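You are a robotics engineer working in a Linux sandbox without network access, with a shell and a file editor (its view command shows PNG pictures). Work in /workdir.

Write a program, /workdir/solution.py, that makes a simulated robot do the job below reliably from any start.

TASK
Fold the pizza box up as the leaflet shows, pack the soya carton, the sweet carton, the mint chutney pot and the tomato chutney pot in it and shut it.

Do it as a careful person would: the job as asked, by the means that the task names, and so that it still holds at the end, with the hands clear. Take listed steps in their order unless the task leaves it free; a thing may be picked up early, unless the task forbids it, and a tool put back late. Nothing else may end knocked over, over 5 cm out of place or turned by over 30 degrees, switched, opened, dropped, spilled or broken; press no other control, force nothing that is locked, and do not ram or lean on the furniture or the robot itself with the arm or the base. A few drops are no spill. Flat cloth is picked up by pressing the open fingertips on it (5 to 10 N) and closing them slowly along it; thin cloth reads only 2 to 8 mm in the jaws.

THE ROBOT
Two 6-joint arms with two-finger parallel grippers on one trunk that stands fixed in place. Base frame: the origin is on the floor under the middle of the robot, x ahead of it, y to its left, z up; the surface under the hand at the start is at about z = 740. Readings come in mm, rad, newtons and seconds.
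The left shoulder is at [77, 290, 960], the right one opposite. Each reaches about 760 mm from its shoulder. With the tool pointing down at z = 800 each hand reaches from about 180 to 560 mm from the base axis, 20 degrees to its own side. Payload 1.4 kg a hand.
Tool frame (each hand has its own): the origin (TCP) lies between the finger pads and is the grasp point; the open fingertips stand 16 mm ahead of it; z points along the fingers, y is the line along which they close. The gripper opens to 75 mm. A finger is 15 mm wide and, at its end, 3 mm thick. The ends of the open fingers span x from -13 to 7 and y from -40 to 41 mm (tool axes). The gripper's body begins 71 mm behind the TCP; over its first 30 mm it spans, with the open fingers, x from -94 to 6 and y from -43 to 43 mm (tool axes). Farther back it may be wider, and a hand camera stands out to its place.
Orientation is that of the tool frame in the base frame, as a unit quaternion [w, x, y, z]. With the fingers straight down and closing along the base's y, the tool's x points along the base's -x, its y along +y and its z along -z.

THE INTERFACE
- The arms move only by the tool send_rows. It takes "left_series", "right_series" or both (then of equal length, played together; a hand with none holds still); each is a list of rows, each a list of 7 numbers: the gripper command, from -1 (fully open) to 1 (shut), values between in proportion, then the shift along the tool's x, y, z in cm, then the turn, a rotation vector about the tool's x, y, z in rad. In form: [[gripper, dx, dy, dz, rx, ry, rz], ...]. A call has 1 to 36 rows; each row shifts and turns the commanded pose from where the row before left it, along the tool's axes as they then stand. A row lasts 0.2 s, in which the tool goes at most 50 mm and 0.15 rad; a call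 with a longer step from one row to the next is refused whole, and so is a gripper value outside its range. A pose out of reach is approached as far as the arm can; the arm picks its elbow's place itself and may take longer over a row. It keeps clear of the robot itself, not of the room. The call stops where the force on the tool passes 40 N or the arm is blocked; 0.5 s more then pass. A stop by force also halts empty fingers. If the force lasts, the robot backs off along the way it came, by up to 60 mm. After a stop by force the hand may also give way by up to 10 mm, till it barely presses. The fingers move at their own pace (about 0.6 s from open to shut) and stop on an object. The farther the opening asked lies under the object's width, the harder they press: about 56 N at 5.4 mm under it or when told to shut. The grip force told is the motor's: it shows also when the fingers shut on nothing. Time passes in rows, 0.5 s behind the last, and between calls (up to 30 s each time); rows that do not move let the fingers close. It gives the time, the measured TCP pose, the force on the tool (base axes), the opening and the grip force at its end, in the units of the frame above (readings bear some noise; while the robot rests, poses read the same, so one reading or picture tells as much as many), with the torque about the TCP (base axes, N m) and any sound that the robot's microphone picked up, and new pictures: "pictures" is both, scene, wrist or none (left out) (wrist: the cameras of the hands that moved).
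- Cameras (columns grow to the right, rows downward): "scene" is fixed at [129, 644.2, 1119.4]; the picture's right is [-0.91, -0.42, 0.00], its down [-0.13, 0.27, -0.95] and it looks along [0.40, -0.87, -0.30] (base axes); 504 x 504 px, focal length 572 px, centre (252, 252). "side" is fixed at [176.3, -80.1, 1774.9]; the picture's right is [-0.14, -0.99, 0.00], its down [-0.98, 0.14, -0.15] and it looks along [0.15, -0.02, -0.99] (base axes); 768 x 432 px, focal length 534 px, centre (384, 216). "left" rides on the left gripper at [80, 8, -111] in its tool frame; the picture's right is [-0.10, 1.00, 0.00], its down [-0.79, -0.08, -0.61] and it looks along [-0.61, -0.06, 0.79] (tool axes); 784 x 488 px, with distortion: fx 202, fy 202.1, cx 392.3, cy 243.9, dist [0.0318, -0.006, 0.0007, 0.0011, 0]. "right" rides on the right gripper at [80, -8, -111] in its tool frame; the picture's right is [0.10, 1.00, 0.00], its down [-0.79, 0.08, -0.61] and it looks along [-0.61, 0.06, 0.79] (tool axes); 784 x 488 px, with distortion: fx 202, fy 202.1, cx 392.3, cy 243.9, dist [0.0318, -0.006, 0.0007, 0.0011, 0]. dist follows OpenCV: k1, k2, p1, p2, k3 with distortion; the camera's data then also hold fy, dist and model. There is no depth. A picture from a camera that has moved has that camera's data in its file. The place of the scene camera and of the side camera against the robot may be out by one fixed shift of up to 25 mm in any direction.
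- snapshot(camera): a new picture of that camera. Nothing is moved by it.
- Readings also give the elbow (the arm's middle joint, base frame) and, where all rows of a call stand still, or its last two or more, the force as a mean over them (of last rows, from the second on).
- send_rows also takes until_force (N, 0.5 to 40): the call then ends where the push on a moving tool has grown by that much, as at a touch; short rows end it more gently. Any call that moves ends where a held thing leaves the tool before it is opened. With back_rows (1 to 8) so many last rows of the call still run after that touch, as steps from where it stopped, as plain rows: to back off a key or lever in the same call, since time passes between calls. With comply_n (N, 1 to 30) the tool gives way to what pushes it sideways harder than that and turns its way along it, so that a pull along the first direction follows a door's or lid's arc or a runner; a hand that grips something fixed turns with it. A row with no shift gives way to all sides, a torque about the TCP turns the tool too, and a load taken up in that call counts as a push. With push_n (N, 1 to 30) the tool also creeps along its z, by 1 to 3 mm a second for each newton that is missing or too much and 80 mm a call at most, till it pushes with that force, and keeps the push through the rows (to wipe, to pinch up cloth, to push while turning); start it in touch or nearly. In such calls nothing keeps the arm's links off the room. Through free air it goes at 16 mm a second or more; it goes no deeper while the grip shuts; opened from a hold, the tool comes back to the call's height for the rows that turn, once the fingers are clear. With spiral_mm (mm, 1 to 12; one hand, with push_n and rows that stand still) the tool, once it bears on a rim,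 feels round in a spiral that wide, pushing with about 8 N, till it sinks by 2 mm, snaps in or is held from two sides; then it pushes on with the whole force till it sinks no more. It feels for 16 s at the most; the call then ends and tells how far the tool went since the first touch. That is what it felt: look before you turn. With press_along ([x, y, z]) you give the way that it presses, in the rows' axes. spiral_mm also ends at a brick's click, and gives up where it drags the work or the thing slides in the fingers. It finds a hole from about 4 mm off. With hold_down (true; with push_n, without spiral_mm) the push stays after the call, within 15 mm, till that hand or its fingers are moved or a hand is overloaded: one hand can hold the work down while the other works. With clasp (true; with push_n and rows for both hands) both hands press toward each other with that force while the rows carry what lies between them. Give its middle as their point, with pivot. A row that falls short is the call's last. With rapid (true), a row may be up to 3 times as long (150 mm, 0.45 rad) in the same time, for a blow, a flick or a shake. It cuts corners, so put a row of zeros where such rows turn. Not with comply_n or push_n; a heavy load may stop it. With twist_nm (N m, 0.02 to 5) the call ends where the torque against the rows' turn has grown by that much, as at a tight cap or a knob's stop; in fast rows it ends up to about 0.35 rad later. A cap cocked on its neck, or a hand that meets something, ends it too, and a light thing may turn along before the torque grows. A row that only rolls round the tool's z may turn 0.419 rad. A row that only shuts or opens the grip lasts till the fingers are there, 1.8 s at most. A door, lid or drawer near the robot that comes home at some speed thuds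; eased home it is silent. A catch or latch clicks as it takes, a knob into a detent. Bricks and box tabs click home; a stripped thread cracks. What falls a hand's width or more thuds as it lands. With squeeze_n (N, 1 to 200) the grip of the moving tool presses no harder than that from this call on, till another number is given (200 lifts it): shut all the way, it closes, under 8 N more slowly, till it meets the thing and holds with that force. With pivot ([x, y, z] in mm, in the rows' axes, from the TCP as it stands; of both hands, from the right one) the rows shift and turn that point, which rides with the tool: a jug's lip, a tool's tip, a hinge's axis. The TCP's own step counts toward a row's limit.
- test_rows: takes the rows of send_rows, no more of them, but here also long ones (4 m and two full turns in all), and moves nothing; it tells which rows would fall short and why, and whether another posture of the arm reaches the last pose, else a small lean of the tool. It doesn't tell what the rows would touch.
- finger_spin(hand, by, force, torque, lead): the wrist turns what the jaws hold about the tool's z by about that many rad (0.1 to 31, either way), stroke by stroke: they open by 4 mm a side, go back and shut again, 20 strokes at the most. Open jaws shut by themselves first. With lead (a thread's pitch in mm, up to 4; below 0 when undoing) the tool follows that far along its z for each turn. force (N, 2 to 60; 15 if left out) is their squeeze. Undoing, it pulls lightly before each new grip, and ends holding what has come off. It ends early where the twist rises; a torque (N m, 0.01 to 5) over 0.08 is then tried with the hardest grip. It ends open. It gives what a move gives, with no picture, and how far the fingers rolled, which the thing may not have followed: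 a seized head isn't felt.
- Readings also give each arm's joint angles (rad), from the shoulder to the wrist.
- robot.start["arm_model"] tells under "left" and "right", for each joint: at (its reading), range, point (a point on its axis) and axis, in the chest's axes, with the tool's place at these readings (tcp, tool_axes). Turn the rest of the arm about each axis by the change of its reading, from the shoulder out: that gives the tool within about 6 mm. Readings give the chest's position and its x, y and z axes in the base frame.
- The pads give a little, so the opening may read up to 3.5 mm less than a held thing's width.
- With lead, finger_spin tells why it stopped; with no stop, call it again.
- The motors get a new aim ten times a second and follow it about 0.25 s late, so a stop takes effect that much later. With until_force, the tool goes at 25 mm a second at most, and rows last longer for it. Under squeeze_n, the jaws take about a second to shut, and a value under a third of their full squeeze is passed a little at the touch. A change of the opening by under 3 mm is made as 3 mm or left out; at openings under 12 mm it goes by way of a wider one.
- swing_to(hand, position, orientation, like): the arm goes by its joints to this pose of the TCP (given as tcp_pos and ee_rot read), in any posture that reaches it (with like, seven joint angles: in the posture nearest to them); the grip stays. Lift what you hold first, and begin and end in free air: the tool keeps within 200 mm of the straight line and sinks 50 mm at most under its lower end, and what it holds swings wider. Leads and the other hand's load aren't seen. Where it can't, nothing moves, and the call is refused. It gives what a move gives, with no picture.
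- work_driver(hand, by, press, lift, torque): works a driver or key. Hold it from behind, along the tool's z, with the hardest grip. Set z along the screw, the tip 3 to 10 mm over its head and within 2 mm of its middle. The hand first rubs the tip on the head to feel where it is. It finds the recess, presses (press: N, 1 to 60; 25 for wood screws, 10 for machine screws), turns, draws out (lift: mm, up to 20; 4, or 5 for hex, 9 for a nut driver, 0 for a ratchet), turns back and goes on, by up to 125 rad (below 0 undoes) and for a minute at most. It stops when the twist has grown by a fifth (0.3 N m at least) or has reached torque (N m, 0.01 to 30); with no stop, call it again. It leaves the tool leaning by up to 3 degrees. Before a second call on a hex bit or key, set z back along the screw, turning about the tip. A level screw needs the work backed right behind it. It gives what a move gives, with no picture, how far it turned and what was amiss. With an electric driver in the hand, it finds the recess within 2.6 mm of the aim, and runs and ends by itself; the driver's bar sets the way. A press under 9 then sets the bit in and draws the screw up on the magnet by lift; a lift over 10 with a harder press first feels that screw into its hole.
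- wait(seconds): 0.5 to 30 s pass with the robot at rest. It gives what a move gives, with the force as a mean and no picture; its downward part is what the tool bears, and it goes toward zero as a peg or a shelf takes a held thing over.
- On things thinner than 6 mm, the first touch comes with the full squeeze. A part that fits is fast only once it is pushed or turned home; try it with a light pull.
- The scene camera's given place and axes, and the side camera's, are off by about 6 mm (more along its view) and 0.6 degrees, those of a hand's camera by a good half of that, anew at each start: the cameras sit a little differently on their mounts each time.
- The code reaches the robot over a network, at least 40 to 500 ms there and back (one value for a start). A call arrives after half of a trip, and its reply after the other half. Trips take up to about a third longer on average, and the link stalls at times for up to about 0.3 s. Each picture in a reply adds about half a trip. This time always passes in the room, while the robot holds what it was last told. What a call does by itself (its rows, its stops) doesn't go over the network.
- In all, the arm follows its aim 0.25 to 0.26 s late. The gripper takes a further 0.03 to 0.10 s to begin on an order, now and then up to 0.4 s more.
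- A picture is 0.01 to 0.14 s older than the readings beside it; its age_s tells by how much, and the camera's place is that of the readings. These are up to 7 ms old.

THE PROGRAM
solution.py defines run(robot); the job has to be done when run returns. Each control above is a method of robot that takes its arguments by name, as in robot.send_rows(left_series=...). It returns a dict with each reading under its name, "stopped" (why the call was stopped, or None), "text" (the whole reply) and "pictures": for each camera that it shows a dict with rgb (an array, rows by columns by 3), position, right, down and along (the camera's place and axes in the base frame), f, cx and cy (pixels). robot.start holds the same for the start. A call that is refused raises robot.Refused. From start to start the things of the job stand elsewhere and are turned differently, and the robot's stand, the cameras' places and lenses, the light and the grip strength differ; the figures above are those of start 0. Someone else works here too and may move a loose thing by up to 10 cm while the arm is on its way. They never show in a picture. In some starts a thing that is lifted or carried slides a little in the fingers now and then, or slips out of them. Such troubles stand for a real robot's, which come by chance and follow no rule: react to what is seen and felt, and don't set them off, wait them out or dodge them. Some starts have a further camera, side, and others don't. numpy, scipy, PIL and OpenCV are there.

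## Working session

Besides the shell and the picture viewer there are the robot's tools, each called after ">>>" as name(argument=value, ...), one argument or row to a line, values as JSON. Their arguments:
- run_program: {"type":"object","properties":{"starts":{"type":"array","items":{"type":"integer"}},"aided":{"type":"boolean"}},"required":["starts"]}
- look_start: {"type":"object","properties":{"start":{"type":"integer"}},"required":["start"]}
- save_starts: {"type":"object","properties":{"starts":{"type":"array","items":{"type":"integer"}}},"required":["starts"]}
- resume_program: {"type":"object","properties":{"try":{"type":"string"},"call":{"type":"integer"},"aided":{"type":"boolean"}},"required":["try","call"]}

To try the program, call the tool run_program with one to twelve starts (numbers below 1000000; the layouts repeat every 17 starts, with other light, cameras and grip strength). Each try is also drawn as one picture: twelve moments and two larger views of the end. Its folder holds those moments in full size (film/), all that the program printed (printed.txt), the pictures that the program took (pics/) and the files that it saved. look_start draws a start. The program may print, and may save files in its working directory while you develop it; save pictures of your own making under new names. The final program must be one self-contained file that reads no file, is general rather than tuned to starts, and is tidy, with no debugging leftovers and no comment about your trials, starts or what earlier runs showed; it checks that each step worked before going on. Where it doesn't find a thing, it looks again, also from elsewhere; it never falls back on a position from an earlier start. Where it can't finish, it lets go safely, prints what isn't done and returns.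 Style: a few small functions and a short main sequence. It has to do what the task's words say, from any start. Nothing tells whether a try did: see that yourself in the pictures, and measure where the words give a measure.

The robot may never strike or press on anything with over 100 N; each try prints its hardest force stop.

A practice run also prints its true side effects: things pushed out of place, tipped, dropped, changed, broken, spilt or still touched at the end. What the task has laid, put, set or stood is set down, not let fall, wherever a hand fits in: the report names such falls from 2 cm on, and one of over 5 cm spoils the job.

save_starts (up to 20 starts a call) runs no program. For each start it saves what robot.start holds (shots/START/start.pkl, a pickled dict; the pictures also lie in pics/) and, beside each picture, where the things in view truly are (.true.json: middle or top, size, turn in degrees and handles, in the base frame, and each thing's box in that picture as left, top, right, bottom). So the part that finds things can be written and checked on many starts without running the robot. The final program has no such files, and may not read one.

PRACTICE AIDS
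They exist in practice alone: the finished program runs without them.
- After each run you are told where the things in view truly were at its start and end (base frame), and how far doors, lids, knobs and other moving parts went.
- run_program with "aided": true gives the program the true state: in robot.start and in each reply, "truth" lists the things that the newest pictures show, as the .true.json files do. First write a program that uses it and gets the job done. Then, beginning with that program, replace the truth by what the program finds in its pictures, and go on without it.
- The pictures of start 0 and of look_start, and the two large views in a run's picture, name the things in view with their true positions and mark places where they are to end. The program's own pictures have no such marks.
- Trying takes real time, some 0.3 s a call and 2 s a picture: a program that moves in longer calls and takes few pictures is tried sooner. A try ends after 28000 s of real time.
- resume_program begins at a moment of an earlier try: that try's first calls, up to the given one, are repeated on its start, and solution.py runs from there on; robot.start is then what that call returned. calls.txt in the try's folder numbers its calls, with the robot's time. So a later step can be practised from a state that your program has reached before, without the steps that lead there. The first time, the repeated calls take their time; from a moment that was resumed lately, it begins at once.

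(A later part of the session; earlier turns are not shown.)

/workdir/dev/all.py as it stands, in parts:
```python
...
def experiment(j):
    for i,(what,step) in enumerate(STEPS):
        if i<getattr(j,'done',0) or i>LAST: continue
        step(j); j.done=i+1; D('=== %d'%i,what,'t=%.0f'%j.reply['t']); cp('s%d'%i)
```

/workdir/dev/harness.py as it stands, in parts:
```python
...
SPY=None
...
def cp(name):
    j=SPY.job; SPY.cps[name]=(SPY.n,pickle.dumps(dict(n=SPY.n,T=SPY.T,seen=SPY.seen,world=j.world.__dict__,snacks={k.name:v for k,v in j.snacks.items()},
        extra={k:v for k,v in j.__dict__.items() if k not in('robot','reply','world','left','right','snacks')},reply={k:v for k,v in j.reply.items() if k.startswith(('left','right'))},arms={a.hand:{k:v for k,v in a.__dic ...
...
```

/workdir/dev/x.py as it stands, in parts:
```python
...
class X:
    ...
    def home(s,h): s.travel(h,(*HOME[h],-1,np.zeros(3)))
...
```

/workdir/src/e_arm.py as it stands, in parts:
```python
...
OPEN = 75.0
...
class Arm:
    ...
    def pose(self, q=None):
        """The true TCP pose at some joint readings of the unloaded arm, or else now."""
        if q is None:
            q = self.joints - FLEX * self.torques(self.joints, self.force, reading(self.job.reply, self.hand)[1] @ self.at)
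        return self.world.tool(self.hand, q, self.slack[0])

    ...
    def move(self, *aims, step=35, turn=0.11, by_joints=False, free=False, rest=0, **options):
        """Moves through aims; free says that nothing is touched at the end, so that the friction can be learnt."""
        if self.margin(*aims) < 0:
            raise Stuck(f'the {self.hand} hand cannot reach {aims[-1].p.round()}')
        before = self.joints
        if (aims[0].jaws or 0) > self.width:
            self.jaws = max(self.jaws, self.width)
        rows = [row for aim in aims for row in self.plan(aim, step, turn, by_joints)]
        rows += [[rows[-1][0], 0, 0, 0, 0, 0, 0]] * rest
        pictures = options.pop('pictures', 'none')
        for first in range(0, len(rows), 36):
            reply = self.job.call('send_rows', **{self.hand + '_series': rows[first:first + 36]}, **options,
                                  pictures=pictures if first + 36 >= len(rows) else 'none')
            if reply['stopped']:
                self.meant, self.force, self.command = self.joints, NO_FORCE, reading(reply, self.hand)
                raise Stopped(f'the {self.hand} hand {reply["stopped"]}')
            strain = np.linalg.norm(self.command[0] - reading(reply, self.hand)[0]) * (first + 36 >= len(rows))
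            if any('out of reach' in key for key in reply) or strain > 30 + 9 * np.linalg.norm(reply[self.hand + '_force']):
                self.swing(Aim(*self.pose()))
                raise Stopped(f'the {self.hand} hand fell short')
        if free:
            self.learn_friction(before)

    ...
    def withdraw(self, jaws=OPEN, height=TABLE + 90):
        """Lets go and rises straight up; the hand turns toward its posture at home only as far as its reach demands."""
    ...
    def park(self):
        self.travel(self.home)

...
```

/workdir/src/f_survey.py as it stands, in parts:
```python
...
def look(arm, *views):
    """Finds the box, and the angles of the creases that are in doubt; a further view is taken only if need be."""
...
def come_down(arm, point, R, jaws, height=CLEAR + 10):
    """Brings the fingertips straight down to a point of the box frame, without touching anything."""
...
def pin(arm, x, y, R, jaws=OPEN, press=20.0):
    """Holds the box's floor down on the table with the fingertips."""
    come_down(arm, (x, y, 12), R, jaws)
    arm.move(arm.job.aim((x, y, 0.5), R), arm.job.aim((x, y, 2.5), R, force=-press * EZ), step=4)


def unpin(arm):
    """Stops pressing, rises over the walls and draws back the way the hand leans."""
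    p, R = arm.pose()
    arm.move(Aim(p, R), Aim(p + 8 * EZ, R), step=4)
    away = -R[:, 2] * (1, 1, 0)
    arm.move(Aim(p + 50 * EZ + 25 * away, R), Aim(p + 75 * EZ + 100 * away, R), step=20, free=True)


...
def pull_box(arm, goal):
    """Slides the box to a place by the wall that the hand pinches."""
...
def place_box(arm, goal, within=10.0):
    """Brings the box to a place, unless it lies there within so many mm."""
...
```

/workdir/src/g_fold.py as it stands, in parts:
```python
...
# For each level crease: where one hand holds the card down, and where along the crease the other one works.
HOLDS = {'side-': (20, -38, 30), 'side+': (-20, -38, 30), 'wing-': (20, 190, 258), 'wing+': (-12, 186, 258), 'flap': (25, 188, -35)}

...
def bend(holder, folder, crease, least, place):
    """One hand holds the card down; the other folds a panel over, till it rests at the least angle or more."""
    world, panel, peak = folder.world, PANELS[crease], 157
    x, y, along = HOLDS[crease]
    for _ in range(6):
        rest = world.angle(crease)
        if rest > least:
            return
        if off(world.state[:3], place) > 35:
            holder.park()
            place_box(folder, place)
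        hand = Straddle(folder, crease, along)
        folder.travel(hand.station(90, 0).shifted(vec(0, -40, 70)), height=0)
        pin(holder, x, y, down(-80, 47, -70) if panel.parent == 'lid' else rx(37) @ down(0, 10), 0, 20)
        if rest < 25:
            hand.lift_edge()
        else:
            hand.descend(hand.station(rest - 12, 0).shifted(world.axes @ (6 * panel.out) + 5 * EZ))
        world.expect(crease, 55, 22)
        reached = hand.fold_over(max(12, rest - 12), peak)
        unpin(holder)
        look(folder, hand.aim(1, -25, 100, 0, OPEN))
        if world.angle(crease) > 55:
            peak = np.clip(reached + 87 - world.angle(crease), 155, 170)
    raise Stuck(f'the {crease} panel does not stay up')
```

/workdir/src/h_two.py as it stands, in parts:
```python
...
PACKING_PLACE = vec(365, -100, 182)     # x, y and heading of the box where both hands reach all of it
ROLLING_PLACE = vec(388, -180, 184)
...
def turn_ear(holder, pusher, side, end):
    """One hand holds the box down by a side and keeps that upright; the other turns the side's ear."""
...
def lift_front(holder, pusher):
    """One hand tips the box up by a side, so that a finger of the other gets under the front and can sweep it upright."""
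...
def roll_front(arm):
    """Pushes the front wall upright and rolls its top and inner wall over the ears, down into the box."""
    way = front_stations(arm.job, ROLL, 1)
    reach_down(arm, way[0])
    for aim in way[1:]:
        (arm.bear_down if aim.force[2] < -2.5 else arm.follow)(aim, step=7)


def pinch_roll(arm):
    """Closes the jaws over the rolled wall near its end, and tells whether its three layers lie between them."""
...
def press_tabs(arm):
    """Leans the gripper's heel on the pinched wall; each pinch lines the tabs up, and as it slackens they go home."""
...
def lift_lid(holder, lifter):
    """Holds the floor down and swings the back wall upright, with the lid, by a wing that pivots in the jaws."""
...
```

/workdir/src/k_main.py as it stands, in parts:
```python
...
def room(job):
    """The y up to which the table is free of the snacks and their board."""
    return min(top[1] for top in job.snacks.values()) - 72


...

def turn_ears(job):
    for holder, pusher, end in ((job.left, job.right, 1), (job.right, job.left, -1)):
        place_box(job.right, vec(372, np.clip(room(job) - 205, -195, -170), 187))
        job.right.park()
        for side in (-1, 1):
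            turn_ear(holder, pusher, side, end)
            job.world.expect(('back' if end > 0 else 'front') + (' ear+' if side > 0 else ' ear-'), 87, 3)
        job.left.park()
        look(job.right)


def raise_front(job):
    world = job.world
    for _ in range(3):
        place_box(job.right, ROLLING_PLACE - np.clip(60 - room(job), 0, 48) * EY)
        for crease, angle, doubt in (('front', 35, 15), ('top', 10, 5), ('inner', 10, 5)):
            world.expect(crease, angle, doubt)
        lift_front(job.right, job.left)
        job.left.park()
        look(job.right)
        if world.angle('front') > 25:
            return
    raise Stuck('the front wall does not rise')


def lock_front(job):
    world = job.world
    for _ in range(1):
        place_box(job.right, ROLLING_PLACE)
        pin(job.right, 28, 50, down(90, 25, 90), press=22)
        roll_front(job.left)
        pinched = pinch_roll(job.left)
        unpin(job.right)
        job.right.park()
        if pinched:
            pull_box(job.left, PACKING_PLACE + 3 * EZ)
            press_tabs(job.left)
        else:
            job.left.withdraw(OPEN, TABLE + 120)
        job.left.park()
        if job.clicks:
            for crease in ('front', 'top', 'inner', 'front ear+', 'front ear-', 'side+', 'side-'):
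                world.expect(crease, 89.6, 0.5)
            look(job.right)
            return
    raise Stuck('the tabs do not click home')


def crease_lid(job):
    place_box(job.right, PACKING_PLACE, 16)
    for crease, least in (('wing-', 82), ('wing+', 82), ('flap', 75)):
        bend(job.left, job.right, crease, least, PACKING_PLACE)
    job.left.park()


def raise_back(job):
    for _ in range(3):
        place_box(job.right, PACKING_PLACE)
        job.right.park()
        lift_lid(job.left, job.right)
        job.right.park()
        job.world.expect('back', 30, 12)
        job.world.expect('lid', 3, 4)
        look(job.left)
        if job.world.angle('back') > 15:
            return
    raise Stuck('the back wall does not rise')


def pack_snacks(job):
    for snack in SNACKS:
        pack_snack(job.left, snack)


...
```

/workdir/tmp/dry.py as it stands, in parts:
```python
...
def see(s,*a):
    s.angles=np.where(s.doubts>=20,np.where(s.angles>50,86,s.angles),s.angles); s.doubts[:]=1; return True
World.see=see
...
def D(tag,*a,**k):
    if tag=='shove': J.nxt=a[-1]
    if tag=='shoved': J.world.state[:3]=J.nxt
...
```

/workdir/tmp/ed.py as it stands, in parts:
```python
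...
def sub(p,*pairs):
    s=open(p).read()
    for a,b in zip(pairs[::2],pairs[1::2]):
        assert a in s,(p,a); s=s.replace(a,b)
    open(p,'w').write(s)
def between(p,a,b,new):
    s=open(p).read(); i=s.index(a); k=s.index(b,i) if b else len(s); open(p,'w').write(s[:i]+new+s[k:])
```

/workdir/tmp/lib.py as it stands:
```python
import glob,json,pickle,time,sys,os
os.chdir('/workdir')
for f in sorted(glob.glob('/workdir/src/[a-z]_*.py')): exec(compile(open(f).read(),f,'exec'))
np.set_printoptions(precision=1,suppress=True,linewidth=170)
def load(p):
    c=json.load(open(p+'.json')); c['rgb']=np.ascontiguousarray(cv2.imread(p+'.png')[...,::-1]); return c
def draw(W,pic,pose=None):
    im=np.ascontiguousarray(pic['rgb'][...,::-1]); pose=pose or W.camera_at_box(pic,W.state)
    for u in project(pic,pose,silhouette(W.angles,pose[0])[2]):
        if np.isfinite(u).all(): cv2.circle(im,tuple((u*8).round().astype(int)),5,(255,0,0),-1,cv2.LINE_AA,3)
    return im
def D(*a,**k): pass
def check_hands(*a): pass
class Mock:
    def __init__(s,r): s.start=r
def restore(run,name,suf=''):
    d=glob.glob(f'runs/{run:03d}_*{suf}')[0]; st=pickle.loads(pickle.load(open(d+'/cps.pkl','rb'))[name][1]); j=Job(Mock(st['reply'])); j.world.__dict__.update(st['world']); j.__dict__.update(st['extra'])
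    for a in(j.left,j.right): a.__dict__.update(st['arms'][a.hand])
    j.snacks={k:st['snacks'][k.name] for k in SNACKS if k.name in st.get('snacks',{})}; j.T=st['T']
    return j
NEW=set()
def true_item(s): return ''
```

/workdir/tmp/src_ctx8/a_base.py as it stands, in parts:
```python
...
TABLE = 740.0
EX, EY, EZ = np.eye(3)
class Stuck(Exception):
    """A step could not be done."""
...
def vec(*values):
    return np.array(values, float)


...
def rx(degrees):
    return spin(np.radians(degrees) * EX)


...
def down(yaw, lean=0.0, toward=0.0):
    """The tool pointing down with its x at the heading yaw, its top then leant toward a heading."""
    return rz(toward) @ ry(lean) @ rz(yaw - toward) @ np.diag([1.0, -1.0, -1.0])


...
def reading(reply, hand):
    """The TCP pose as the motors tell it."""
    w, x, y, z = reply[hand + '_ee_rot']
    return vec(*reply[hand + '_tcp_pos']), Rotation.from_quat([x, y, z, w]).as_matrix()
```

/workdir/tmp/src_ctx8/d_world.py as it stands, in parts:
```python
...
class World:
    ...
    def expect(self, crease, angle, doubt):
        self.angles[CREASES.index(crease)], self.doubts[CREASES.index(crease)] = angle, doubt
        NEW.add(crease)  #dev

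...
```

```bash
cd /workdir && cat > tmp/e.py <<'E'
exec(open('/workdir/tmp/ed.py').read())
sub('src/e_arm.py',"""            strain = np.linalg.norm(self.command[0] - reading(reply, self.hand)[0]) * (first + 36 >= len(rows))
            if any('out of reach' in key for key in reply) or strain > 30 + 9 * np.linalg.norm(reply[self.hand + '_force']):
""","""            astray = first + 36 >= len(rows) and np.linalg.norm(self.pose()[0] - aims[-1].p) > 60
            if astray or any('out of reach' in key for key in reply):
""")
sub('src/f_survey.py',"come_down(arm, (x, y, 12), R, jaws)","come_down(arm, (x, y, 17), R, jaws)")
sub('src/g_fold.py',"'side+': (-20, -38, 30)","'side+': (-5, -42, 30)","'side-': (20, -38, 30)","'side-': (15, -42, 30)","rx(37) @","rx(34) @")
between('src/k_main.py',"def turn_ears(","def lock_front(",'''def turn_ears(job):
    for holder, pusher, end, name in ((job.left, job.right, 1, 'back'), (job.right, job.left, -1, 'front')):
        ears = {side: name + mark for side, mark in ((-1, ' ear-'), (1, ' ear+')) if job.world.angle(name + mark) < 50}
        if not ears:
            continue
        place_box(job.right, vec(372, np.clip(room(job) - 205, -195, -170), 187), 14)
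        job.right.park()
        for side, ear in ears.items():
            job.world.expect(ear, 30, 25)
            turn_ear(holder, pusher, side, end)
            job.world.expect(ear, 87, 35)
        job.left.park()
        look(job.right)
        if min(map(job.world.angle, ears.values())) < 50:
            raise Stuck(f'a {name} ear does not stay turned in')


def raise_front(job):
    if job.world.angle('front') < 25:
        place_box(job.right, ROLLING_PLACE - np.clip(60 - room(job), 0, 48) * EY)
        for crease, angle, doubt in (('front', 35, 15), ('top', 10, 5), ('inner', 10, 5)):
            job.world.expect(crease, angle, doubt)
        lift_front(job.right, job.left)
        job.left.park()
        look(job.right)
    if job.world.angle('front') < 25:
        raise Stuck('the front wall does not rise')


''')
between('src/k_main.py',"def lock_front(","def crease_lid(",'''def lock_front(job):
    if not job.clicks:
        place_box(job.right, ROLLING_PLACE)
        pin(job.right, 28, 50, down(90, 25, 90), press=22)
        for crease, angle in (('front', 50), ('top', 35), ('inner', 55)):
            job.world.expect(crease, angle, 15)
        roll_front(job.left)
        if not pinch_roll(job.left):
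            raise Stuck('the front wall does not roll over')
        unpin(job.right)
        job.right.park()
        pull_box(job.left, PACKING_PLACE + 3 * EZ)
        press_tabs(job.left)
        job.left.park()
    if not job.clicks:
        raise Stuck('the tabs do not click home')
    for crease in ('front', 'top', 'inner', 'front ear+', 'front ear-', 'side+', 'side-'):
        job.world.expect(crease, 89.6, 0.5)
    look(job.right)


''')
between('src/k_main.py',"def raise_back(","def pack_snacks(",'''def raise_back(job):
    if job.world.angle('back') < 15:
        place_box(job.right, PACKING_PLACE)
        job.right.park()
        job.world.expect('back', 30, 13)
        job.world.expect('lid', 3, 4)
        lift_lid(job.left, job.right)
        job.right.park()
        look(job.left)
    if job.world.angle('back') < 15:
        raise Stuck('the back wall does not rise')


''')
open('src/k_main.py','a').write('''

def clear_hands(job):
    """Both hands let go of the box and go home."""
    for arm in (job.left, job.right):
        arm.withdraw(min(OPEN, arm.width + 25), TABLE + 110)
        arm.park()


def persist(job, step):
    """Does a step; after a mishap it clears the hands, looks at the box again and goes on from what it sees."""
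    for last in (False, False, False, True):
        try:
            return step(job)
        except Stuck as mishap:
            D('MISHAP', mishap); cp('m%d' % SPY.n)  #dev
            if last or step in NO_RETRY:
                raise
            clear_hands(job)
            if step is not find_things:
                look(job.right)


NO_RETRY = (lock_front, shut_lid)  #dev
''')
sub('dev/all.py',"step(j);","persist(j,step);")
sub('tmp/dry.py',"    s.angles=np.where(s.doubts>=20","    s.angles=np.where(s.doubts>=20")
E
python3 tmp/e.py; time python3 tmp/dry.py 13 0 && ./mk all
```

```text
11 25 | 57 121 | 111 257 | 141 314 | 173 375 | 240 509 | 256 549 | 288 614 | 304 651 | 13
17 40 | 63 136 | 124 283 | 154 341 | 193 416 | 260 549 | 276 589 | 308 650 | 324 687 | 0
WALL side+ lpin 16 | side+ lunpin 17 |  lpress_tabs 1 | wing- lpin 14 | wing- lunpin 15 | wing+ lpin 14 | wing+ lunpin 15 | flap lpin 14 | flap lunpin 15 |  lpin 10 |  lunpin 11
side+ lift_edge 24 0.38 |  sweep_ear 20 0.14 |  lift_front 15 0.30
real	0m40.008s
user	0m39.008s
sys	0m0.195s
```

>>> run_program(
  starts=[0,5,12,13,3],
  aided=true,
)

```text
start 0: the program ran to its end; ended at 923 s after 514 calls; force stops 0; side effects: none; picture: runs/077_start0/film.png
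truly, at the start (base frame, mm): pizza box middle [365.0, -182.0, 741.0], turned -157.0 degrees; soya carton middle [414.0, 111.0, 764.0], turned -84.0 degrees; pizza box inside top [366.0, -183.0, 743.0], turned -157.0 degrees; sweet carton middle [493.0, 119.0, 760.0], turned -84.0 degrees; mint chutney pot middle [262.0, 96.0, 763.0], turned -84.0 degrees; tomato chutney pot middle [337.0, 103.0, 763.0], turned -84.0 degrees; pizza box front wall middle [320.0, -74.0, 741.0], turned to -0.0 degrees (shut 90.0, open 0.0); pizza box right side middle [262.0, -225.0, 741.0], turned to 0.0 degrees (shut 90.0, open 0.0); pizza box left side middle [468.0, -139.0, 742.0], turned to -0.0 degrees (shut 90.0, open 0.0); pizza box wall top middle [309.0, -48.0, 741.0], turned to 0.0 degrees (shut 90.0, open 0.0); pizza box back wall middle [410.0, -289.0, 742.0], turned to 0.3 degrees (shut 90.0, open 0.0); pizza box right front ear middle [217.0, -116.0, 742.0], turned to 0.0 degrees (shut 90.0, open 0.0); pizza box left front ear middle [423.0, -30.0, 742.0], turned to -0.0 degrees (shut 90.0, open 0.0); pizza box inner wall middle [299.0, -22.0, 741.0], turned to 0.0 degrees (shut 90.0, open 0.0); pizza box right back ear middle [307.0, -332.0, 742.0], turned to 0.0 degrees (shut 90.0, open 0.0); pizza box left back ear middle [513.0, -246.0, 741.0], turned to 0.0 degrees (shut 90.0, open 0.0)
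truly, at the end (base frame, mm): pizza box middle [384.0, -169.0, 742.0], turned -176.0 degrees; soya carton middle [414.0, 111.0, 764.0], turned -84.0 degrees; pizza box inside top [384.0, -171.0, 743.0], turned -176.0 degrees; sweet carton middle [493.0, 119.0, 760.0], turned -84.0 degrees; mint chutney pot middle [262.0, 96.0, 763.0], turned -84.0 degrees; tomato chutney pot middle [337.0, 103.0, 763.0], turned -84.0 degrees; pizza box left front ear middle [479.0, -44.0, 759.0], turned to 1.0 degrees (shut 90.0, open 0.0); pizza box front wall middle [375.0, -53.0, 742.0], turned to 0.0 degrees (shut 90.0, open 0.0); pizza box left side middle [489.0, -161.0, 758.0], turned to 42.1 degrees (shut 90.0, open 0.0); pizza box wall top middle [373.0, -24.0, 742.0], turned to -0.0 degrees (shut 90.0, open 0.0); pizza box inner wall middle [371.0, 3.0, 742.0], turned to 0.0 degrees (shut 90.0, open 0.0); pizza box right front ear middle [282.0, -59.0, 766.0], turned to -8.2 degrees (shut 90.0, open 0.0); pizza box right side middle [295.0, -176.0, 766.0], turned to 82.8 degrees (shut 90.0, open 0.0); pizza box left back ear middle [498.0, -277.0, 758.0], turned to -0.9 degrees (shut 90.0, open 0.0); snack board middle [377.0, 107.0, 744.0], turned -84.0 degrees; pizza box back wall middle [393.0, -286.0, 741.0], turned to -0.0 degrees (shut 90.0, open 0.0)
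truly, parts that move: pizza box front wall turns from 90 (shut) to 0 (open) degrees: -0 at the start, -0 to 2.7 on the way, 0 at the end; pizza box right side turns from 90 (shut) to 0 (open) degrees: 0 at the start, 0 to 147.2 on the way, 82.8 at the end; pizza box left side turns from 90 (shut) to 0 (open) degrees: -0 at the start, -0 to 137.1 on the way, 42.1 at the end; pizza box wall top turns from 90 (shut) to 0 (open) degrees: 0 at the start, 0 to 0 on the way, -0 at the end; pizza box back wall turns from 90 (shut) to 0 (open) degrees: 0.3 at the start, -0.2 to 0.3 on the way, -0 at the end; pizza box right front ear turns from 90 (shut) to 0 (open) degrees: 0 at the start, -28.7 to 0.1 on the way, -8.2 at the end; pizza box left front ear turns from 90 (shut) to 0 (open) degrees: -0 at the start, -4.8 to 2.4 on the way, 1 at the end; pizza box inner wall turns from 90 (shut) to 0 (open) degrees: 0 at the start, 0 to 0 on the way, 0 at the end

start 5: the program ran to its end; ended at 834 s after 432 calls; force stops 0; side effects: snack box is still touched; snack box inner is still touched; picture: runs/077_start5/film.png
truly, at the start (base frame, mm): pizza box middle [357.0, -129.0, 741.0], turned 171.0 degrees; soya carton middle [404.0, 201.0, 764.0], turned -118.0 degrees; pizza box inside top [357.0, -131.0, 743.0], turned 171.0 degrees; sweet carton middle [474.0, 165.0, 760.0], turned -118.0 degrees; mint chutney pot middle [269.0, 272.0, 763.0], turned -118.0 degrees; tomato chutney pot middle [335.0, 238.0, 763.0], turned -118.0 degrees; snack board middle [371.0, 219.0, 744.0], turned -118.0 degrees; pizza box right front ear middle [265.0, 4.0, 741.0], turned to -0.0 degrees (shut 90.0, open 0.0); pizza box right side middle [247.0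, -112.0, 741.0], turned to 0.0 degrees (shut 90.0, open 0.0); pizza box front wall middle [375.0, -14.0, 741.0], turned to -0.0 degrees (shut 90.0, open 0.0); pizza box wall top middle [379.0, 14.0, 741.0], turned to -0.0 degrees (shut 90.0, open 0.0); pizza box inner wall middle [384.0, 42.0, 741.0], turned to 0.0 degrees (shut 90.0, open 0.0); pizza box right back ear middle [229.0, -227.0, 741.0], turned to 0.0 degrees (shut 90.0, open 0.0); pizza box back wall middle [339.0, -245.0, 741.0], turned to -0.0 degrees (shut 90.0, open 0.0); pizza box left front ear middle [485.0, -30.0, 741.0], turned to -0.0 degrees (shut 90.0, open 0.0); pizza box left side middle [468.0, -146.0, 741.0], turned to 0.0 degrees (shut 90.0, open 0.0)
truly, at the end (base frame, mm): pizza box middle [396.0, -182.0, 741.0], turned -176.0 degrees; soya carton middle [404.0, 201.0, 764.0], turned -118.0 degrees; pizza box inside top [396.0, -184.0, 743.0], turned -176.0 degrees; sweet carton middle [474.0, 165.0, 760.0], turned -118.0 degrees; mint chutney pot middle [269.0, 272.0, 763.0], turned -118.0 degrees; tomato chutney pot middle [335.0, 238.0, 763.0], turned -118.0 degrees; pizza box right front ear middle [324.0, -117.0, 769.0], turned to 130.2 degrees (shut 90.0, open 0.0); pizza box right back ear middle [340.0, -274.0, 770.0], turned to 89.1 degrees (shut 90.0, open 0.0); pizza box back wall middle [404.0, -298.0, 741.0], turned to 0.0 degrees (shut 90.0, open 0.0); pizza box inner wall middle [392.0, -125.0, 795.0], turned to 5.8 degrees (shut 90.0, open 0.0); pizza box wall top middle [390.0, -97.0, 792.0], turned to 75.4 degrees (shut 90.0, open 0.0); pizza box right side middle [307.0, -188.0, 766.0], turned to 82.8 degrees (shut 90.0, open 0.0); pizza box front wall middle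 [390.0, -92.0, 767.0], turned to 93.3 degrees (shut 90.0, open 0.0); pizza box left back ear middle [464.0, -262.0, 770.0], turned to 97.5 degrees (shut 90.0, open 0.0); pizza box left side middle [486.0, -176.0, 766.0], turned to 82.6 degrees (shut 90.0, open 0.0); pizza box left front ear middle [459.0, -109.0, 769.0], turned to 131.1 degrees (shut 90.0, open 0.0)
truly, parts that move: pizza box right front ear turns from 90 (shut) to 0 (open) degrees: -0 at the start, -11.1 to 166.2 on the way, 130.2 at the end; pizza box right side turns from 90 (shut) to 0 (open) degrees: 0 at the start, 0 to 140 on the way, 82.8 at the end; pizza box front wall turns from 90 (shut) to 0 (open) degrees: -0 at the start, -0 to 97 on the way, 93.3 at the end; pizza box wall top turns from 90 (shut) to 0 (open) degrees: -0 at the start, -0 to 75.4 on the way, 75.4 at the end; pizza box inner wall turns from 90 (shut) to 0 (open) degrees: 0 at the start, 0 to 12.3 on the way, 5.8 at the end; pizza box right back ear turns from 90 (shut) to 0 (open) degrees: 0 at the start, -11.1 to 169.2 on the way, 89.1 at the end; pizza box back wall turns from 90 (shut) to 0 (open) degrees: -0 at the start, -0.1 to 0.6 on the way, 0 at the end; pizza box left front ear turns from 90 (shut) to 0 (open) degrees: -0 at the start, -9 to 172 on the way, 131.1 at the end

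start 12: the program ran to its end; ended at 1055 s after 578 calls; force stops 0; side effects: snack box is still touched; snack box inner is still touched; picture: runs/077_start12/film.png
truly, at the start (base frame, mm): pizza box middle [515.0, -134.0, 741.0], turned 162.0 degrees; soya carton middle [425.0, 301.0, 764.0], turned 63.0 degrees; pizza box inside top [515.0, -136.0, 743.0], turned 162.0 degrees; sweet carton middle [355.0, 337.0, 760.0], turned 63.0 degrees; mint chutney pot middle [561.0, 231.0, 763.0], turned 63.0 degrees; tomato chutney pot middle [495.0, 265.0, 763.0], turned 63.0 degrees; pizza box right side middle [409.0, -100.0, 741.0], turned to 0.0 degrees (shut 90.0, open 0.0); pizza box right front ear middle [444.0, 12.0, 741.0], turned to -0.0 degrees (shut 90.0, open 0.0); pizza box right back ear middle [374.0, -211.0, 741.0], turned to 0.0 degrees (shut 90.0, open 0.0); pizza box front wall middle [550.0, -23.0, 741.0], turned to -0.0 degrees (shut 90.0, open 0.0); pizza box wall top middle [559.0, 4.0, 741.0], turned to -0.0 degrees (shut 90.0, open 0.0); pizza box back wall middle [480.0, -245.0, 741.0], turned to -0.0 degrees (shut 90.0, open 0.0); pizza box right lid wing middle [349.0, -324.0, 741.0], turned to 0.0 degrees (shut 90.0, open 0.0); pizza box inner wall middle [567.0, 31.0, 741.0], turned to 0.0 degrees (shut 90.0, open 0.0); snack board middle [459.0, 284.0, 744.0], turned 63.0 degrees; pizza box lid middle [447.0, -352.0, 741.0], turned to 0.0 degrees (shut 90.0, open 0.0)
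truly, at the end (base frame, mm): pizza box middle [382.0, -176.0, 741.0], turned -174.0 degrees; soya carton middle [425.0, 301.0, 764.0], turned 63.0 degrees; pizza box inside top [382.0, -178.0, 743.0], turned -174.0 degrees; sweet carton middle [355.0, 337.0, 760.0], turned 63.0 degrees; mint chutney pot middle [561.0, 231.0, 763.0], turned 63.0 degrees; tomato chutney pot middle [495.0, 265.0, 763.0], turned 63.0 degrees; pizza box right back ear middle [329.0, -267.0, 770.0], turned to 96.4 degrees (shut 90.0, open 0.0); pizza box right front ear middle [306.0, -115.0, 769.0], turned to 132.1 degrees (shut 90.0, open 0.0); pizza box inner wall middle [375.0, -120.0, 795.0], turned to 14.3 degrees (shut 90.0, open 0.0); pizza box wall top middle [372.0, -92.0, 792.0], turned to 67.7 degrees (shut 90.0, open 0.0); pizza box back wall middle [394.0, -292.0, 741.0], turned to 0.0 degrees (shut 90.0, open 0.0); pizza box front wall middle [372.0, -87.0, 767.0], turned to 94.2 degrees (shut 90.0, open 0.0); pizza box right side middle [292.0, -186.0, 766.0], turned to 82.0 degrees (shut 90.0, open 0.0); pizza box left back ear middle [453.0, -260.0, 770.0], turned to 83.9 degrees (shut 90.0, open 0.0); pizza box left front ear middle [442.0, -101.0, 769.0], turned to 132.7 degrees (shut 90.0, open 0.0); pizza box left side middle [471.0, -166.0, 766.0], turned to 81.9 degrees (shut 90.0, open 0.0)
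truly, parts that move: pizza box right side turns from 90 (shut) to 0 (open) degrees: 0 at the start, 0 to 141.5 on the way, 82 at the end; pizza box right front ear turns from 90 (shut) to 0 (open) degrees: -0 at the start, -14.2 to 156.8 on the way, 132.1 at the end; pizza box right back ear turns from 90 (shut) to 0 (open) degrees: 0 at the start, -14.2 to 172 on the way, 96.4 at the end; pizza box front wall turns from 90 (shut) to 0 (open) degrees: -0 at the start, -0 to 97.4 on the way, 94.2 at the end; pizza box wall top turns from 90 (shut) to 0 (open) degrees: -0 at the start, -0.1 to 67.7 on the way, 67.7 at the end; pizza box back wall turns from 90 (shut) to 0 (open) degrees: -0 at the start, -0.8 to 0.7 on the way, 0 at the end; pizza box right lid wing turns from 90 (shut) to 0 (open) degrees: 0 at the start, 0 to 0.4 on the way, 0.4 at the end; pizza box inner wall turns from 90 (shut) to 0 (open) degrees: 0 at the start, 0 to 20 on the way, 14.3 at the end

start 13: the program ran to its end; ended at 702 s after 325 calls; force stops 0; side effects: snack box is still touched; snack box inner is still touched; picture: runs/077_start13/film.png
truly, at the start (base frame, mm): pizza box middle [392.0, -180.0, 741.0], turned -172.0 degrees; soya carton middle [381.0, 186.0, 764.0], turned -101.0 degrees; pizza box inside top [393.0, -182.0, 743.0], turned -172.0 degrees; sweet carton middle [459.0, 171.0, 760.0], turned -101.0 degrees; mint chutney pot middle [231.0, 216.0, 763.0], turned -101.0 degrees; tomato chutney pot middle [305.0, 201.0, 763.0], turned -101.0 degrees; snack board middle [344.0, 194.0, 744.0], turned -101.0 degrees; pizza box right front ear middle [266.0, -79.0, 741.0], turned to -0.0 degrees (shut 90.0, open 0.0); pizza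 box right side middle [282.0, -195.0, 741.0], turned to 0.0 degrees (shut 90.0, open 0.0); pizza box inner wall middle [369.0, -9.0, 741.0], turned to 0.0 degrees (shut 90.0, open 0.0); pizza box front wall middle [376.0, -64.0, 741.0], turned to -0.0 degrees (shut 90.0, open 0.0); pizza box wall top middle [373.0, -36.0, 741.0], turned to -0.0 degrees (shut 90.0, open 0.0); pizza box right back ear middle [298.0, -310.0, 741.0], turned to 0.0 degrees (shut 90.0, open 0.0); pizza box left front ear middle [487.0, -48.0, 741.0], turned to -0.0 degrees (shut 90.0, open 0.0); pizza box back wall middle [408.0, -296.0, 741.0], turned to -0.0 degrees (shut 90.0, open 0.0); pizza box left side middle [503.0, -165.0, 741.0], turned to 0.0 degrees (shut 90.0, open 0.0)
truly, at the end (base frame, mm): pizza box middle [389.0, -178.0, 741.0], turned -173.0 degrees; soya carton middle [381.0, 186.0, 764.0], turned -101.0 degrees; pizza box inside top [389.0, -180.0, 743.0], turned -173.0 degrees; sweet carton middle [459.0, 171.0, 760.0], turned -101.0 degrees; mint chutney pot middle [231.0, 216.0, 763.0], turned -101.0 degrees; tomato chutney pot middle [305.0, 201.0, 763.0], turned -101.0 degrees; pizza box right front ear middle [305.0, -125.0, 769.0], turned to 149.1 degrees (shut 90.0, open 0.0); pizza box right back ear middle [335.0, -275.0, 772.0], turned to 86.0 degrees (shut 90.0, open 0.0); pizza box inner wall middle [383.0, -126.0, 795.0], turned to 6.7 degrees (shut 90.0, open 0.0); pizza box wall top middle [380.0, -99.0, 792.0], turned to 68.2 degrees (shut 90.0, open 0.0); pizza box back wall middle [402.0, -294.0, 741.0], turned to 0.0 degrees (shut 90.0, open 0.0); pizza box right side middle [297.0, -189.0, 766.0], turned to 76.7 degrees (shut 90.0, open 0.0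); pizza box front wall middle [379.0, -91.0, 766.0], turned to 99.2 degrees (shut 90.0, open 0.0); pizza box left back ear middle [464.0, -254.0, 772.0], turned to 98.7 degrees (shut 90.0, open 0.0); pizza box left side middle [481.0, -168.0, 766.0], turned to 76.6 degrees (shut 90.0, open 0.0); pizza box left front ear middle [459.0, -107.0, 769.0], turned to 149.2 degrees (shut 90.0, open 0.0)
truly, parts that move: pizza box right front ear turns from 90 (shut) to 0 (open) degrees: -0 at the start, -12.1 to 172 on the way, 149.1 at the end; pizza box right side turns from 90 (shut) to 0 (open) degrees: 0 at the start, 0 to 140.4 on the way, 76.7 at the end; pizza box inner wall turns from 90 (shut) to 0 (open) degrees: 0 at the start, 0 to 12.5 on the way, 6.7 at the end; pizza box front wall turns from 90 (shut) to 0 (open) degrees: -0 at the start, -0 to 102.9 on the way, 99.2 at the end; pizza box wall top turns from 90 (shut) to 0 (open) degrees: -0 at the start, -0 to 68.2 on the way, 68.2 at the end; pizza box right back ear turns from 90 (shut) to 0 (open) degrees: 0 at the start, -12.1 to 161.5 on the way, 86 at the end; pizza box left front ear turns from 90 (shut) to 0 (open) degrees: -0 at the start, -8.8 to 172 on the way, 149.2 at the end; pizza box back wall turns from 90 (shut) to 0 (open) degrees: -0 at the start, -0.1 to 0.7 on the way, 0 at the end

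start 3: the program ran to its end; ended at 987 s after 568 calls; force stops 0; side effects: snack box is still touched; snack box inner is still touched; picture: runs/077_start3/film.png
truly, at the start (base frame, mm): pizza box middle [412.0, -172.0, 741.0], turned -166.0 degrees; soya carton middle [458.0, 156.0, 764.0], turned -88.0 degrees; pizza box inside top [413.0, -173.0, 743.0], turned -166.0 degrees; sweet carton middle [537.0, 159.0, 760.0], turned -88.0 degrees; mint chutney pot middle [305.0, 152.0, 763.0], turned -88.0 degrees; tomato chutney pot middle [380.0, 154.0, 763.0], turned -88.0 degrees; pizza box right front ear middle [276.0, -84.0, 741.0], turned to -0.0 degrees (shut 90.0, open 0.0); pizza box front wall middle [385.0, -58.0, 741.0], turned to -0.0 degrees (shut 90.0, open 0.0); pizza box wall top middle [378.0, -30.0, 741.0], turned to -0.0 degrees (shut 90.0, open 0.0); pizza box inner wall middle [372.0, -3.0, 741.0], turned to 0.0 degrees (shut 90.0, open 0.0); pizza box right side middle [304.0, -198.0, 741.0], turned to 0.0 degrees (shut 90.0, open 0.0); pizza box left front ear middle [493.0, -31.0, 741.0], turned to -0.0 degrees (shut 90.0, open 0.0); pizza box left side middle [521.0, -145.0, 741.0], turned to 0.0 degrees (shut 90.0, open 0.0); pizza box right back ear middle [331.0, -311.0, 741.0], turned to 0.0 degrees (shut 90.0, open 0.0); pizza box back wall middle [440.0, -285.0, 741.0], turned to -0.0 degrees (shut 90.0, open 0.0); snack board middle [420.0, 155.0, 744.0], turned -88.0 degrees
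truly, at the end (base frame, mm): pizza box middle [380.0, -176.0, 741.0], turned -175.0 degrees; soya carton middle [458.0, 156.0, 764.0], turned -88.0 degrees; pizza box inside top [380.0, -178.0, 743.0], turned -175.0 degrees; sweet carton middle [537.0, 159.0, 760.0], turned -88.0 degrees; mint chutney pot middle [305.0, 152.0, 763.0], turned -88.0 degrees; tomato chutney pot middle [380.0, 154.0, 763.0], turned -88.0 degrees; pizza box right front ear middle [296.0, -120.0, 769.0], turned to 150.6 degrees (shut 90.0, open 0.0); pizza box right back ear middle [322.0, -272.0, 773.0], turned to 85.6 degrees (shut 90.0, open 0.0); pizza box inner wall middle [376.0, -125.0, 795.0], turned to 7.0 degrees (shut 90.0, open 0.0); pizza box back wall middle [390.0, -293.0, 741.0], turned to 0.0 degrees (shut 90.0, open 0.0); pizza box wall top middle [373.0, -97.0, 792.0], turned to 66.8 degrees (shut 90.0, open 0.0); pizza box right side middle [288.0, -184.0, 766.0], turned to 75.6 degrees (shut 90.0, open 0.0); pizza box front wall middle [373.0, -89.0, 766.0], turned to 100.1 degrees (shut 90.0, open 0.0); pizza box left back ear middle [453.0, -255.0, 773.0], turned to 97.6 degrees (shut 90.0, open 0.0); pizza box left side middle [472.0, -168.0, 766.0], turned to 75.6 degrees (shut 90.0, open 0.0); pizza box left front ear middle [453.0, -107.0, 769.0], turned to 150.6 degrees (shut 90.0, open 0.0)
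truly, parts that move: pizza box right front ear turns from 90 (shut) to 0 (open) degrees: -0 at the start, -11.9 to 171.4 on the way, 150.6 at the end; pizza box front wall turns from 90 (shut) to 0 (open) degrees: -0 at the start, -0 to 103.4 on the way, 100.1 at the end; pizza box wall top turns from 90 (shut) to 0 (open) degrees: -0 at the start, -0 to 66.8 on the way, 66.8 at the end; pizza box inner wall turns from 90 (shut) to 0 (open) degrees: 0 at the start, 0 to 12.6 on the way, 7 at the end; pizza box right side turns from 90 (shut) to 0 (open) degrees: 0 at the start, 0 to 140.4 on the way, 75.6 at the end; pizza box left front ear turns from 90 (shut) to 0 (open) degrees: -0 at the start, -6 to 172 on the way, 150.6 at the end; pizza box left side turns from 90 (shut) to 0 (open) degrees: 0 at the start, -0.2 to 137.6 on the way, 75.6 at the end; pizza box right back ear turns from 90 (shut) to 0 (open) degrees: 0 at the start, -11.9 to 162 on the way, 85.6 at the end
```

```bash
cd /workdir && cat > sm <<'E'
#!/bin/bash
# sm run [from-step-marker] : compact output
cd /workdir; for d in runs/$(printf %03d $1)_*${S}; do echo; echo "${d#runs/}"; grep -v '^\s*$' $d/printed.txt | { if [ -n "$2" ]; then sed -n "/=== $2/,\$p"; else cat; fi; } | { if [ -n "$3" ]; then sed "/=== $3/q"; else cat; fi; } | grep -vE "${X:-shove}" | sed -E 's/ look [0-9]+ \[[^]]*\]/ L/; s/=== ([0-9]).* t=/==\1 t/; s/box\(([0-9]+),(-?[0-9]+),[01],([0-9]+),0\)/@\1,\2,\3/; s/([0-9])\.[0-9]?([] ])/\1\2/g; s/ +/ /g; s/\[ /[/g; s/ \]/]/g; s/ $//; s/side/s/g; s/front ear/fe/g; s/back ear/be/g' | cut -c1-${W:-110} | tr '\n' '|'; done; echo
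E
chmod +x sm; ./sm 77 0
```

```text
077_start0
45 ==0 t118|46 L|67 edge 29 41 0|71 peak 162 [46 1 17] s-=2|75 L s-:1|95 edge 29 42 0 s-=0|99 peak 162 [48 0 18] s-=1|103 L s-:0|126 edge 29 45 0 s-=0|130 peak 162 [48 1 18]|134 L s-:-1|157 edge 29 42 0|161 peak 164 [50 -0 17]|165 L s-:-1|188 edge 29 43 0|192 peak 166 [51 -0 15] s-=3|196 L s-:2|218 edge 29 44 0 s-=6|228 peak 98 [2 3 21] s-=101|232 L s-:57 s-=57|232 MISHAP the s- panel does not stay up|239 L|240 L|263 peak 132 [16 1 21] s-=136 fe-=-2 be-=-2 @381,-208,180|267 L s-:75 s-=74 fe-=-1 be-=-1|286 peak 136 [20 -0 22] s-=137 fe-=-5 be-=-5|290 L s-:80 s-=80 fe-=-1 be-=-1|311 edge 29 42 0|315 peak 155 [-45 0 23]|319 L s+:-0|342 edge 31 49 7 s+=35|352 peak 135 [-5 4 7] s+=96 @383,-208,180|356 L s+:56 s+=54|375 peak 152 [-2 0 4] s+=97|379 L s+:58 s+=56|396 peak 159 [-3 0 4] s+=97|400 L s+:62 s+=60|419 peak 154 [-28 0 16] s+=147 fe+=-29 be+=-29|423 L s+:85 s+=84 fe+=-11 be+=-11|424 ==1 t759|435 L @374,-170,187|446 MISHAP the s is not in the jaws front=1 s-=19 fe-=1 box(342,-194,7,194,4)|453 L be-:7 s-=42 @350,-188,192|459 L front=0 s+=83 be+=-10|466 L|477 MISHAP the s is not in the jaws @379,-169,185|484 L be-:18 @381,-169,185|496 MISHAP the s is not in the jaws|503 L be-:19 @383,-169,185|514 MISHAP the s is not in the jaws|EXC Stuck('the s is not in the jaws') ['experiment:1633', 'persist:1529', 'turn_ears:1437', 'turn_ear:1059', '|514 end t=923|
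077_start12
66 ==0 t167|67 L|88 edge 31 57 8 s-=41 @382,-177,185|98 peak 106 [6 1 23] s-=116|102 L s-:64 s-=63|121 peak 135 [19 -0 22] be-=-2 s-=135 fe-=-2|125 L s-:74 s-=73|144 peak 137 [23 -0 24] be-=-7 s-=138 fe-=-7|148 L s-:80 be-=-1 s-=80 fe-=-1|167 edge 28 42 0|171 peak 156 [-43 1 21]|175 L s+:-1|197 edge 29 43 0|202 peak 161 [-40 2 16]|206 L s+:-1|224 edge 28 42 0|228 peak 157 [-40 3 19] s+=1|232 L s+:-0|251 edge 28 44 0|255 peak 155 [-43 -0 22]|259 L s+:-0|281 edge 29 57 8 s+=40|291 peak 103 [-0 3 7] s+=94|295 L s+:55 s+=54|315 peak 145 [-30 -0 23] s+=142 fe+=-14 be+=-14 @384,-177,186|319 L s+:81 s+=80 fe+=-1 be+=-1|319 MISHAP the s+ panel does not stay up|326 L|327 L|346 peak 136 [21 0 24] be-=-10 s-=140 fe-=-10|350 L s-:82 be-=-1 s-=82 fe-=-1|351 ==1 t651|364 L @377,-161,189|377 ear [1 2 -0] be-=164 s-=86 @380,-161,189|395 ear [-6 1 1] s+=86 be+=172 be-=84 s-=82 @382,-161,189|402 L be+:86 be-:82 s+=81 be+=97|418 ear [13 -9 0] s-=86 fe-=172 @377,-162,190 near20|434 ear [-1 1 -6] s+=88 fe+=157 s-=82 fe-=98 @373,-163,190|441 L fe+:76 fe-:100 s+=81 fe+=72|441 ==2 t834|456 L @382,-172,186|468 L @384,-174,186|483 under [58 -192 0] [87 52 23] s+=82 box(380,-178,14,186,3)|485 down [58 -192 0] [84 51 10] s+=87 front=8 top=5 inner=4 @380,-176,186|499 L front:43 top:5 inner:7 s+=81 fe+=81 front=43 top=9 inner=1 near15|499 ==3 t934|514 L @382,-175,186|526 L|542 L front=42|578 pinch [55 -76 53] 0 22 s+=82 fe+=132 front=94 top=68 inner=14 fe-=133|578 MISHAP the front wall does not roll over|EXC Stuck('the front wall does not roll over') ['experiment:1633', 'persist:1529', 'lock_front:1465']|578 end t=1055|
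077_start13
25 ==0 t86 @392,-180,188|26 L|46 edge 30 59 6 s-=41|56 peak 129 [15 0 22] fe-=-2 s-=136 be-=-2|60 L s-:72 fe-=-1 s-=73 be-=-1|80 peak 137 [24 -2 25] fe-=-9 s-=139 be-=-9|84 L s-:81 fe-=-1 s-=81 be-=-1|101 edge 30 52 8 s+=37|111 peak 134 [-2 3 5] s+=94|115 L s+:56 s+=54|132 peak 150 [-23 0 16] fe+=-12 s+=140 be+=-12|136 L s+:83 fe+=-1 s+=81 be+=-1|137 ==1 t304|145 L @383,-166,189|160 ear [8 10 -1] s-=86 be-=172 @374,-167,189|176 ear [-2 0 0] s+=87 be+=162 s-=81 be-=99|183 L be+:86 be-:96 s+=81 be+=86|201 ear [2 -6 -3] fe-=172 s-=87 @371,-167,188 near20|215 ear [-1 -1 -2] fe+=172 s+=87 fe-=98 s-=82|222 L fe+:95 fe-:99 fe+=93 s+=81|222 ==2 t501|233 L @387,-178,186|245 L|257 L @392,-177,186|265 under [59 -191 0] [86 51 23] box(388,-179,15,187,3)|267 down [58 -188 0] [86 51 8] s+=87 inner=4 front=8 top=4 @386,-180,186|281 L front:42 top:4 inner:5 s+=81 inner=1 front=44 top=1 near15|281 ==3 t625|292 L @389,-178,186|325 pinch [57 -66 54] 0 39 fe+=149 s+=77 inner=7 front=99 top=68 fe-=149 s-=77|325 MISHAP the front wall does not roll over|EXC Stuck('the front wall does not roll over') ['experiment:1633', 'persist:1529', 'lock_front:1465']|325 end t=702|
077_start3
35 ==0 t97|36 L|61 edge 29 43 0 s-=6|71 peak 86 [-1 1 21] s-=100|75 L s-:57 s-=57|99 peak 92 [1 -0 23] s-=102 @372,-186,186|103 L s-:58 s-=59|126 peak 108 [6 0 23] s-=114|130 L s-:63 s-=64|147 peak 130 [17 -1 23] fe-=-1 s-=135 be-=-1|151 L s-:73 s-=74|172 peak 133 [20 -1 23] fe-=-4 s-=137 be-=-4|176 L s-:80 fe-=-1 s-=80 be-=-1|196 edge 29 54 8 s+=37|206 peak 125 [-4 1 9] s+=96|210 L s+:56 s+=54|232 peak 114 [-2 3 7] s+=96 @373,-188,186|236 L s+:57 s+=56|256 peak 117 [-3 3 9] s+=96|260 L s+:58 s+=58|279 peak 115 [-2 3 9] s+=96|283 L s+:60 s+=59|306 peak 120 [-2 2 7] s+=96|310 L s+:62 s+=60|331 peak 144 [-25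 0 21] fe+=-12 s+=140 be+=-12|335 L s+:81 fe+=-1 s+=80 be+=-1|335 MISHAP the s+ panel does not stay up|342 L|343 L|364 peak 130 [17 0 23] fe-=-6 s-=138 be-=-6|368 L s-:80 fe-=-1 s-=81 be-=-1|369 ==1 t630|376 L @366,-165,188|396 ear [9 5 -2] s-=87 be-=172 @358,-165,188|418 ear [-2 1 0] s+=86 s-=81 be+=162 be-=98|425 L be+:84 be-:96 s+=81 be+=86|441 ear [5 -6 -2] fe-=172 s-=87 @352,-166,189 near20|457 ear [-1 -1 -2] fe+=171 s+=87 fe-=98 s-=81|464 L fe+:99 fe-:101 fe+=91 s+=81|464 ==2 t818|475 L @377,-176,186|489 under [61 -194 0] [87 52 22] back=1 box(371,-177,13,186,4)|491 down [62 -192 0] [86 52 9] front=9 top=5 inner=4 s+=87 back=0 @368,-177,185|505 L front:42 top:4 inner:6 front=44 top=1 inner=1 s+=81 @370,-176,185 near15|505 ==3 t892|516 L front=43 @370,-178,185|529 L @380,-176,185|568 pinch [58 -68 54] 0 38 fe+=151 front=100 top=67 inner=7 s+=76 fe-=151 s-=76|568 MISHAP the front wall does not roll over|EXC Stuck('the front wall does not roll over') ['experiment:1633', 'persist:1529', 'lock_front:1465']|568 end t=986|
077_start5
57 ==0 t152|58 L|78 edge 30 43 0|82 peak 169 [51 0 12]|86 L s-:-0|106 edge 30 58 7 s-=40|116 peak 113 [8 1 23] s-=117|120 L s-:62 s-=63|139 peak 134 [20 0 24] fe-=-3 s-=136 be-=-3|143 L s-:75 fe-=-1 s-=75 be-=-1|165 peak 139 [25 -0 24] fe-=-9 s-=139 be-=-9 @396,-187,186|169 L s-:80 fe-=-1 s-=81 be-=-1|187 edge 29 57 9 s+=39|197 peak 100 [-0 5 5] s+=94|201 L s+:55 s+=54|223 peak 116 [-1 4 6] s+=96|227 L s+:61 s+=60|250 peak 145 [-28 1 23] fe+=-11 s+=140 be+=-11|254 L s+:82 fe+=-1 s+=81 be+=-1|255 ==1 t493|264 L @386,-170,188|282 ear [5 4 0] s-=87 be-=172 @381,-171,188|301 ear [-0 -0 0] s+=87 be+=169 s-=81 be-=98|308 L be+:90 be-:98 s+=81 be+=89|322 ear [5 -10 -3] fe-=172 s-=86 @376,-173,188 near20|338 ear [-2 -0 -0] fe+=166 s+=86 fe-=98 s-=81|345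 L fe+:89 fe-:100 fe+=88 s+=81|345 ==2 t684|356 L @392,-182,185|371 L @402,-180,185|381 under [59 -184 1] [85 52 24] box(399,-182,14,185,3)|383 down [59 -184 1] [86 50 9] s+=87 front=8 top=4 inner=3 @396,-181,184|397 L front:41 top:2 inner:3 s+=81 front=42 top=1 inner=1 near15|397 ==3 t782|432 pinch [61 -67 53] 0 39 fe+=130 s+=83 front=93 top=75 inner=6 fe-=131 s-=83|432 MISHAP the front wall does not roll over|EXC Stuck('the front wall does not roll over') ['experiment:1633', 'persist:1529', 'lock_front:1465']|432 end t=834|
```

```bash
cd /workdir && cat > tmp/a.py <<'E'
exec(open('/workdir/tmp/lib.py').read())
run=int(sys.argv[1])
for d in sorted(glob.glob(f'runs/{run:03d}_*')):
    L=pickle.load(open(d+'/log.pkl','rb')); j=restore(run,'end',d.split('_')[1]); arm=j.right; o=[]
    for e in L:
        r=e['r']
        if e['fn'][0]=='lift_edge':
            j.reply=r; cmd,arm.force,arm.at,sl=e['cmd']['right']; p,R=arm.pose(); s=-np.sign(arm.at[1]); lean=np.degrees(np.arcsin(s*R[2,1]))
            if lean<5 and arm.force[2]<-5: o.append('%.1f/%.0f'%(lean,r['right_gripper_width'])+(' z%.1f N%.0f'%((p+R@arm.at)[2]-740,r['right_force'][2]) if len(o)==1 else ''))
        elif o: print(d[9:],e['n'],*o); o=[]
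E
python3 tmp/a.py 77
```

```text
start0 70 1.4/75 -1.8/75 z2.8 N23 -2.2/75 -2.3/67 -1.4/64
start0 98 1.2/75 -2.0/75 z2.8 N22 -2.4/66 -1.1/64
start0 129 1.3/74 -2.0/74 z2.9 N22 -2.2/68 -1.7/66
start0 160 1.7/75 -1.8/75 z2.7 N21 -2.1/74 -2.5/64 -1.2/62
start0 191 1.0/75 -2.1/75 z3.0 N22 -2.3/67 -1.1/64
start0 221 1.5/75 -1.8/75 z2.8 N23 -2.1/75 -2.4/64 -1.4/62
start0 314 0.5/74 -2.7/75 z1.2 N13 -2.7/65 -1.8/58
start0 345 0.7/75 -2.5/75 z0.6 N16 -2.7/60 -1.3/56
start12 91 1.3/75 -1.8/75 z2.3 N23 -2.1/74 -2.5/68 -1.2/65
start12 170 0.8/75 -3.0/75 z1.8 N14 -3.2/71 -3.0/71
start12 200 0.9/75 -2.8/75 z1.8 N12 -3.1/69 -2.9/69
start12 227 0.7/75 -2.9/75 z1.6 N13 -3.4/71 -3.4/71
start12 254 0.5/75 -3.2/75 z1.7 N11 -3.7/72 -3.7/72
start12 284 1.3/75 -2.1/75 z1.4 N16 -2.7/65 -1.7/63
start13 49 1.5/75 -1.6/75 z2.6 N21 -2.0/75 -2.6/68 -1.6/66
start13 104 1.5/74 -2.0/74 z1.2 N15 -2.6/62 -1.0/57
start3 64 1.4/75 -2.0/75 z4.8 N22 -2.2/67 -1.4/66
start3 199 0.2/75 -2.6/75 z3.0 N15 -2.6/66 -1.9/59
start5 81 0.5/75 -2.4/74 z4.8 N22 -0.8/53 1.1/44
start5 109 1.4/75 -1.8/75 z2.4 N22 -2.1/75 -2.4/67 -2.1/63
start5 190 1.0/74 -1.9/74 z0.7 N15 -2.6/66 -2.3/63
```

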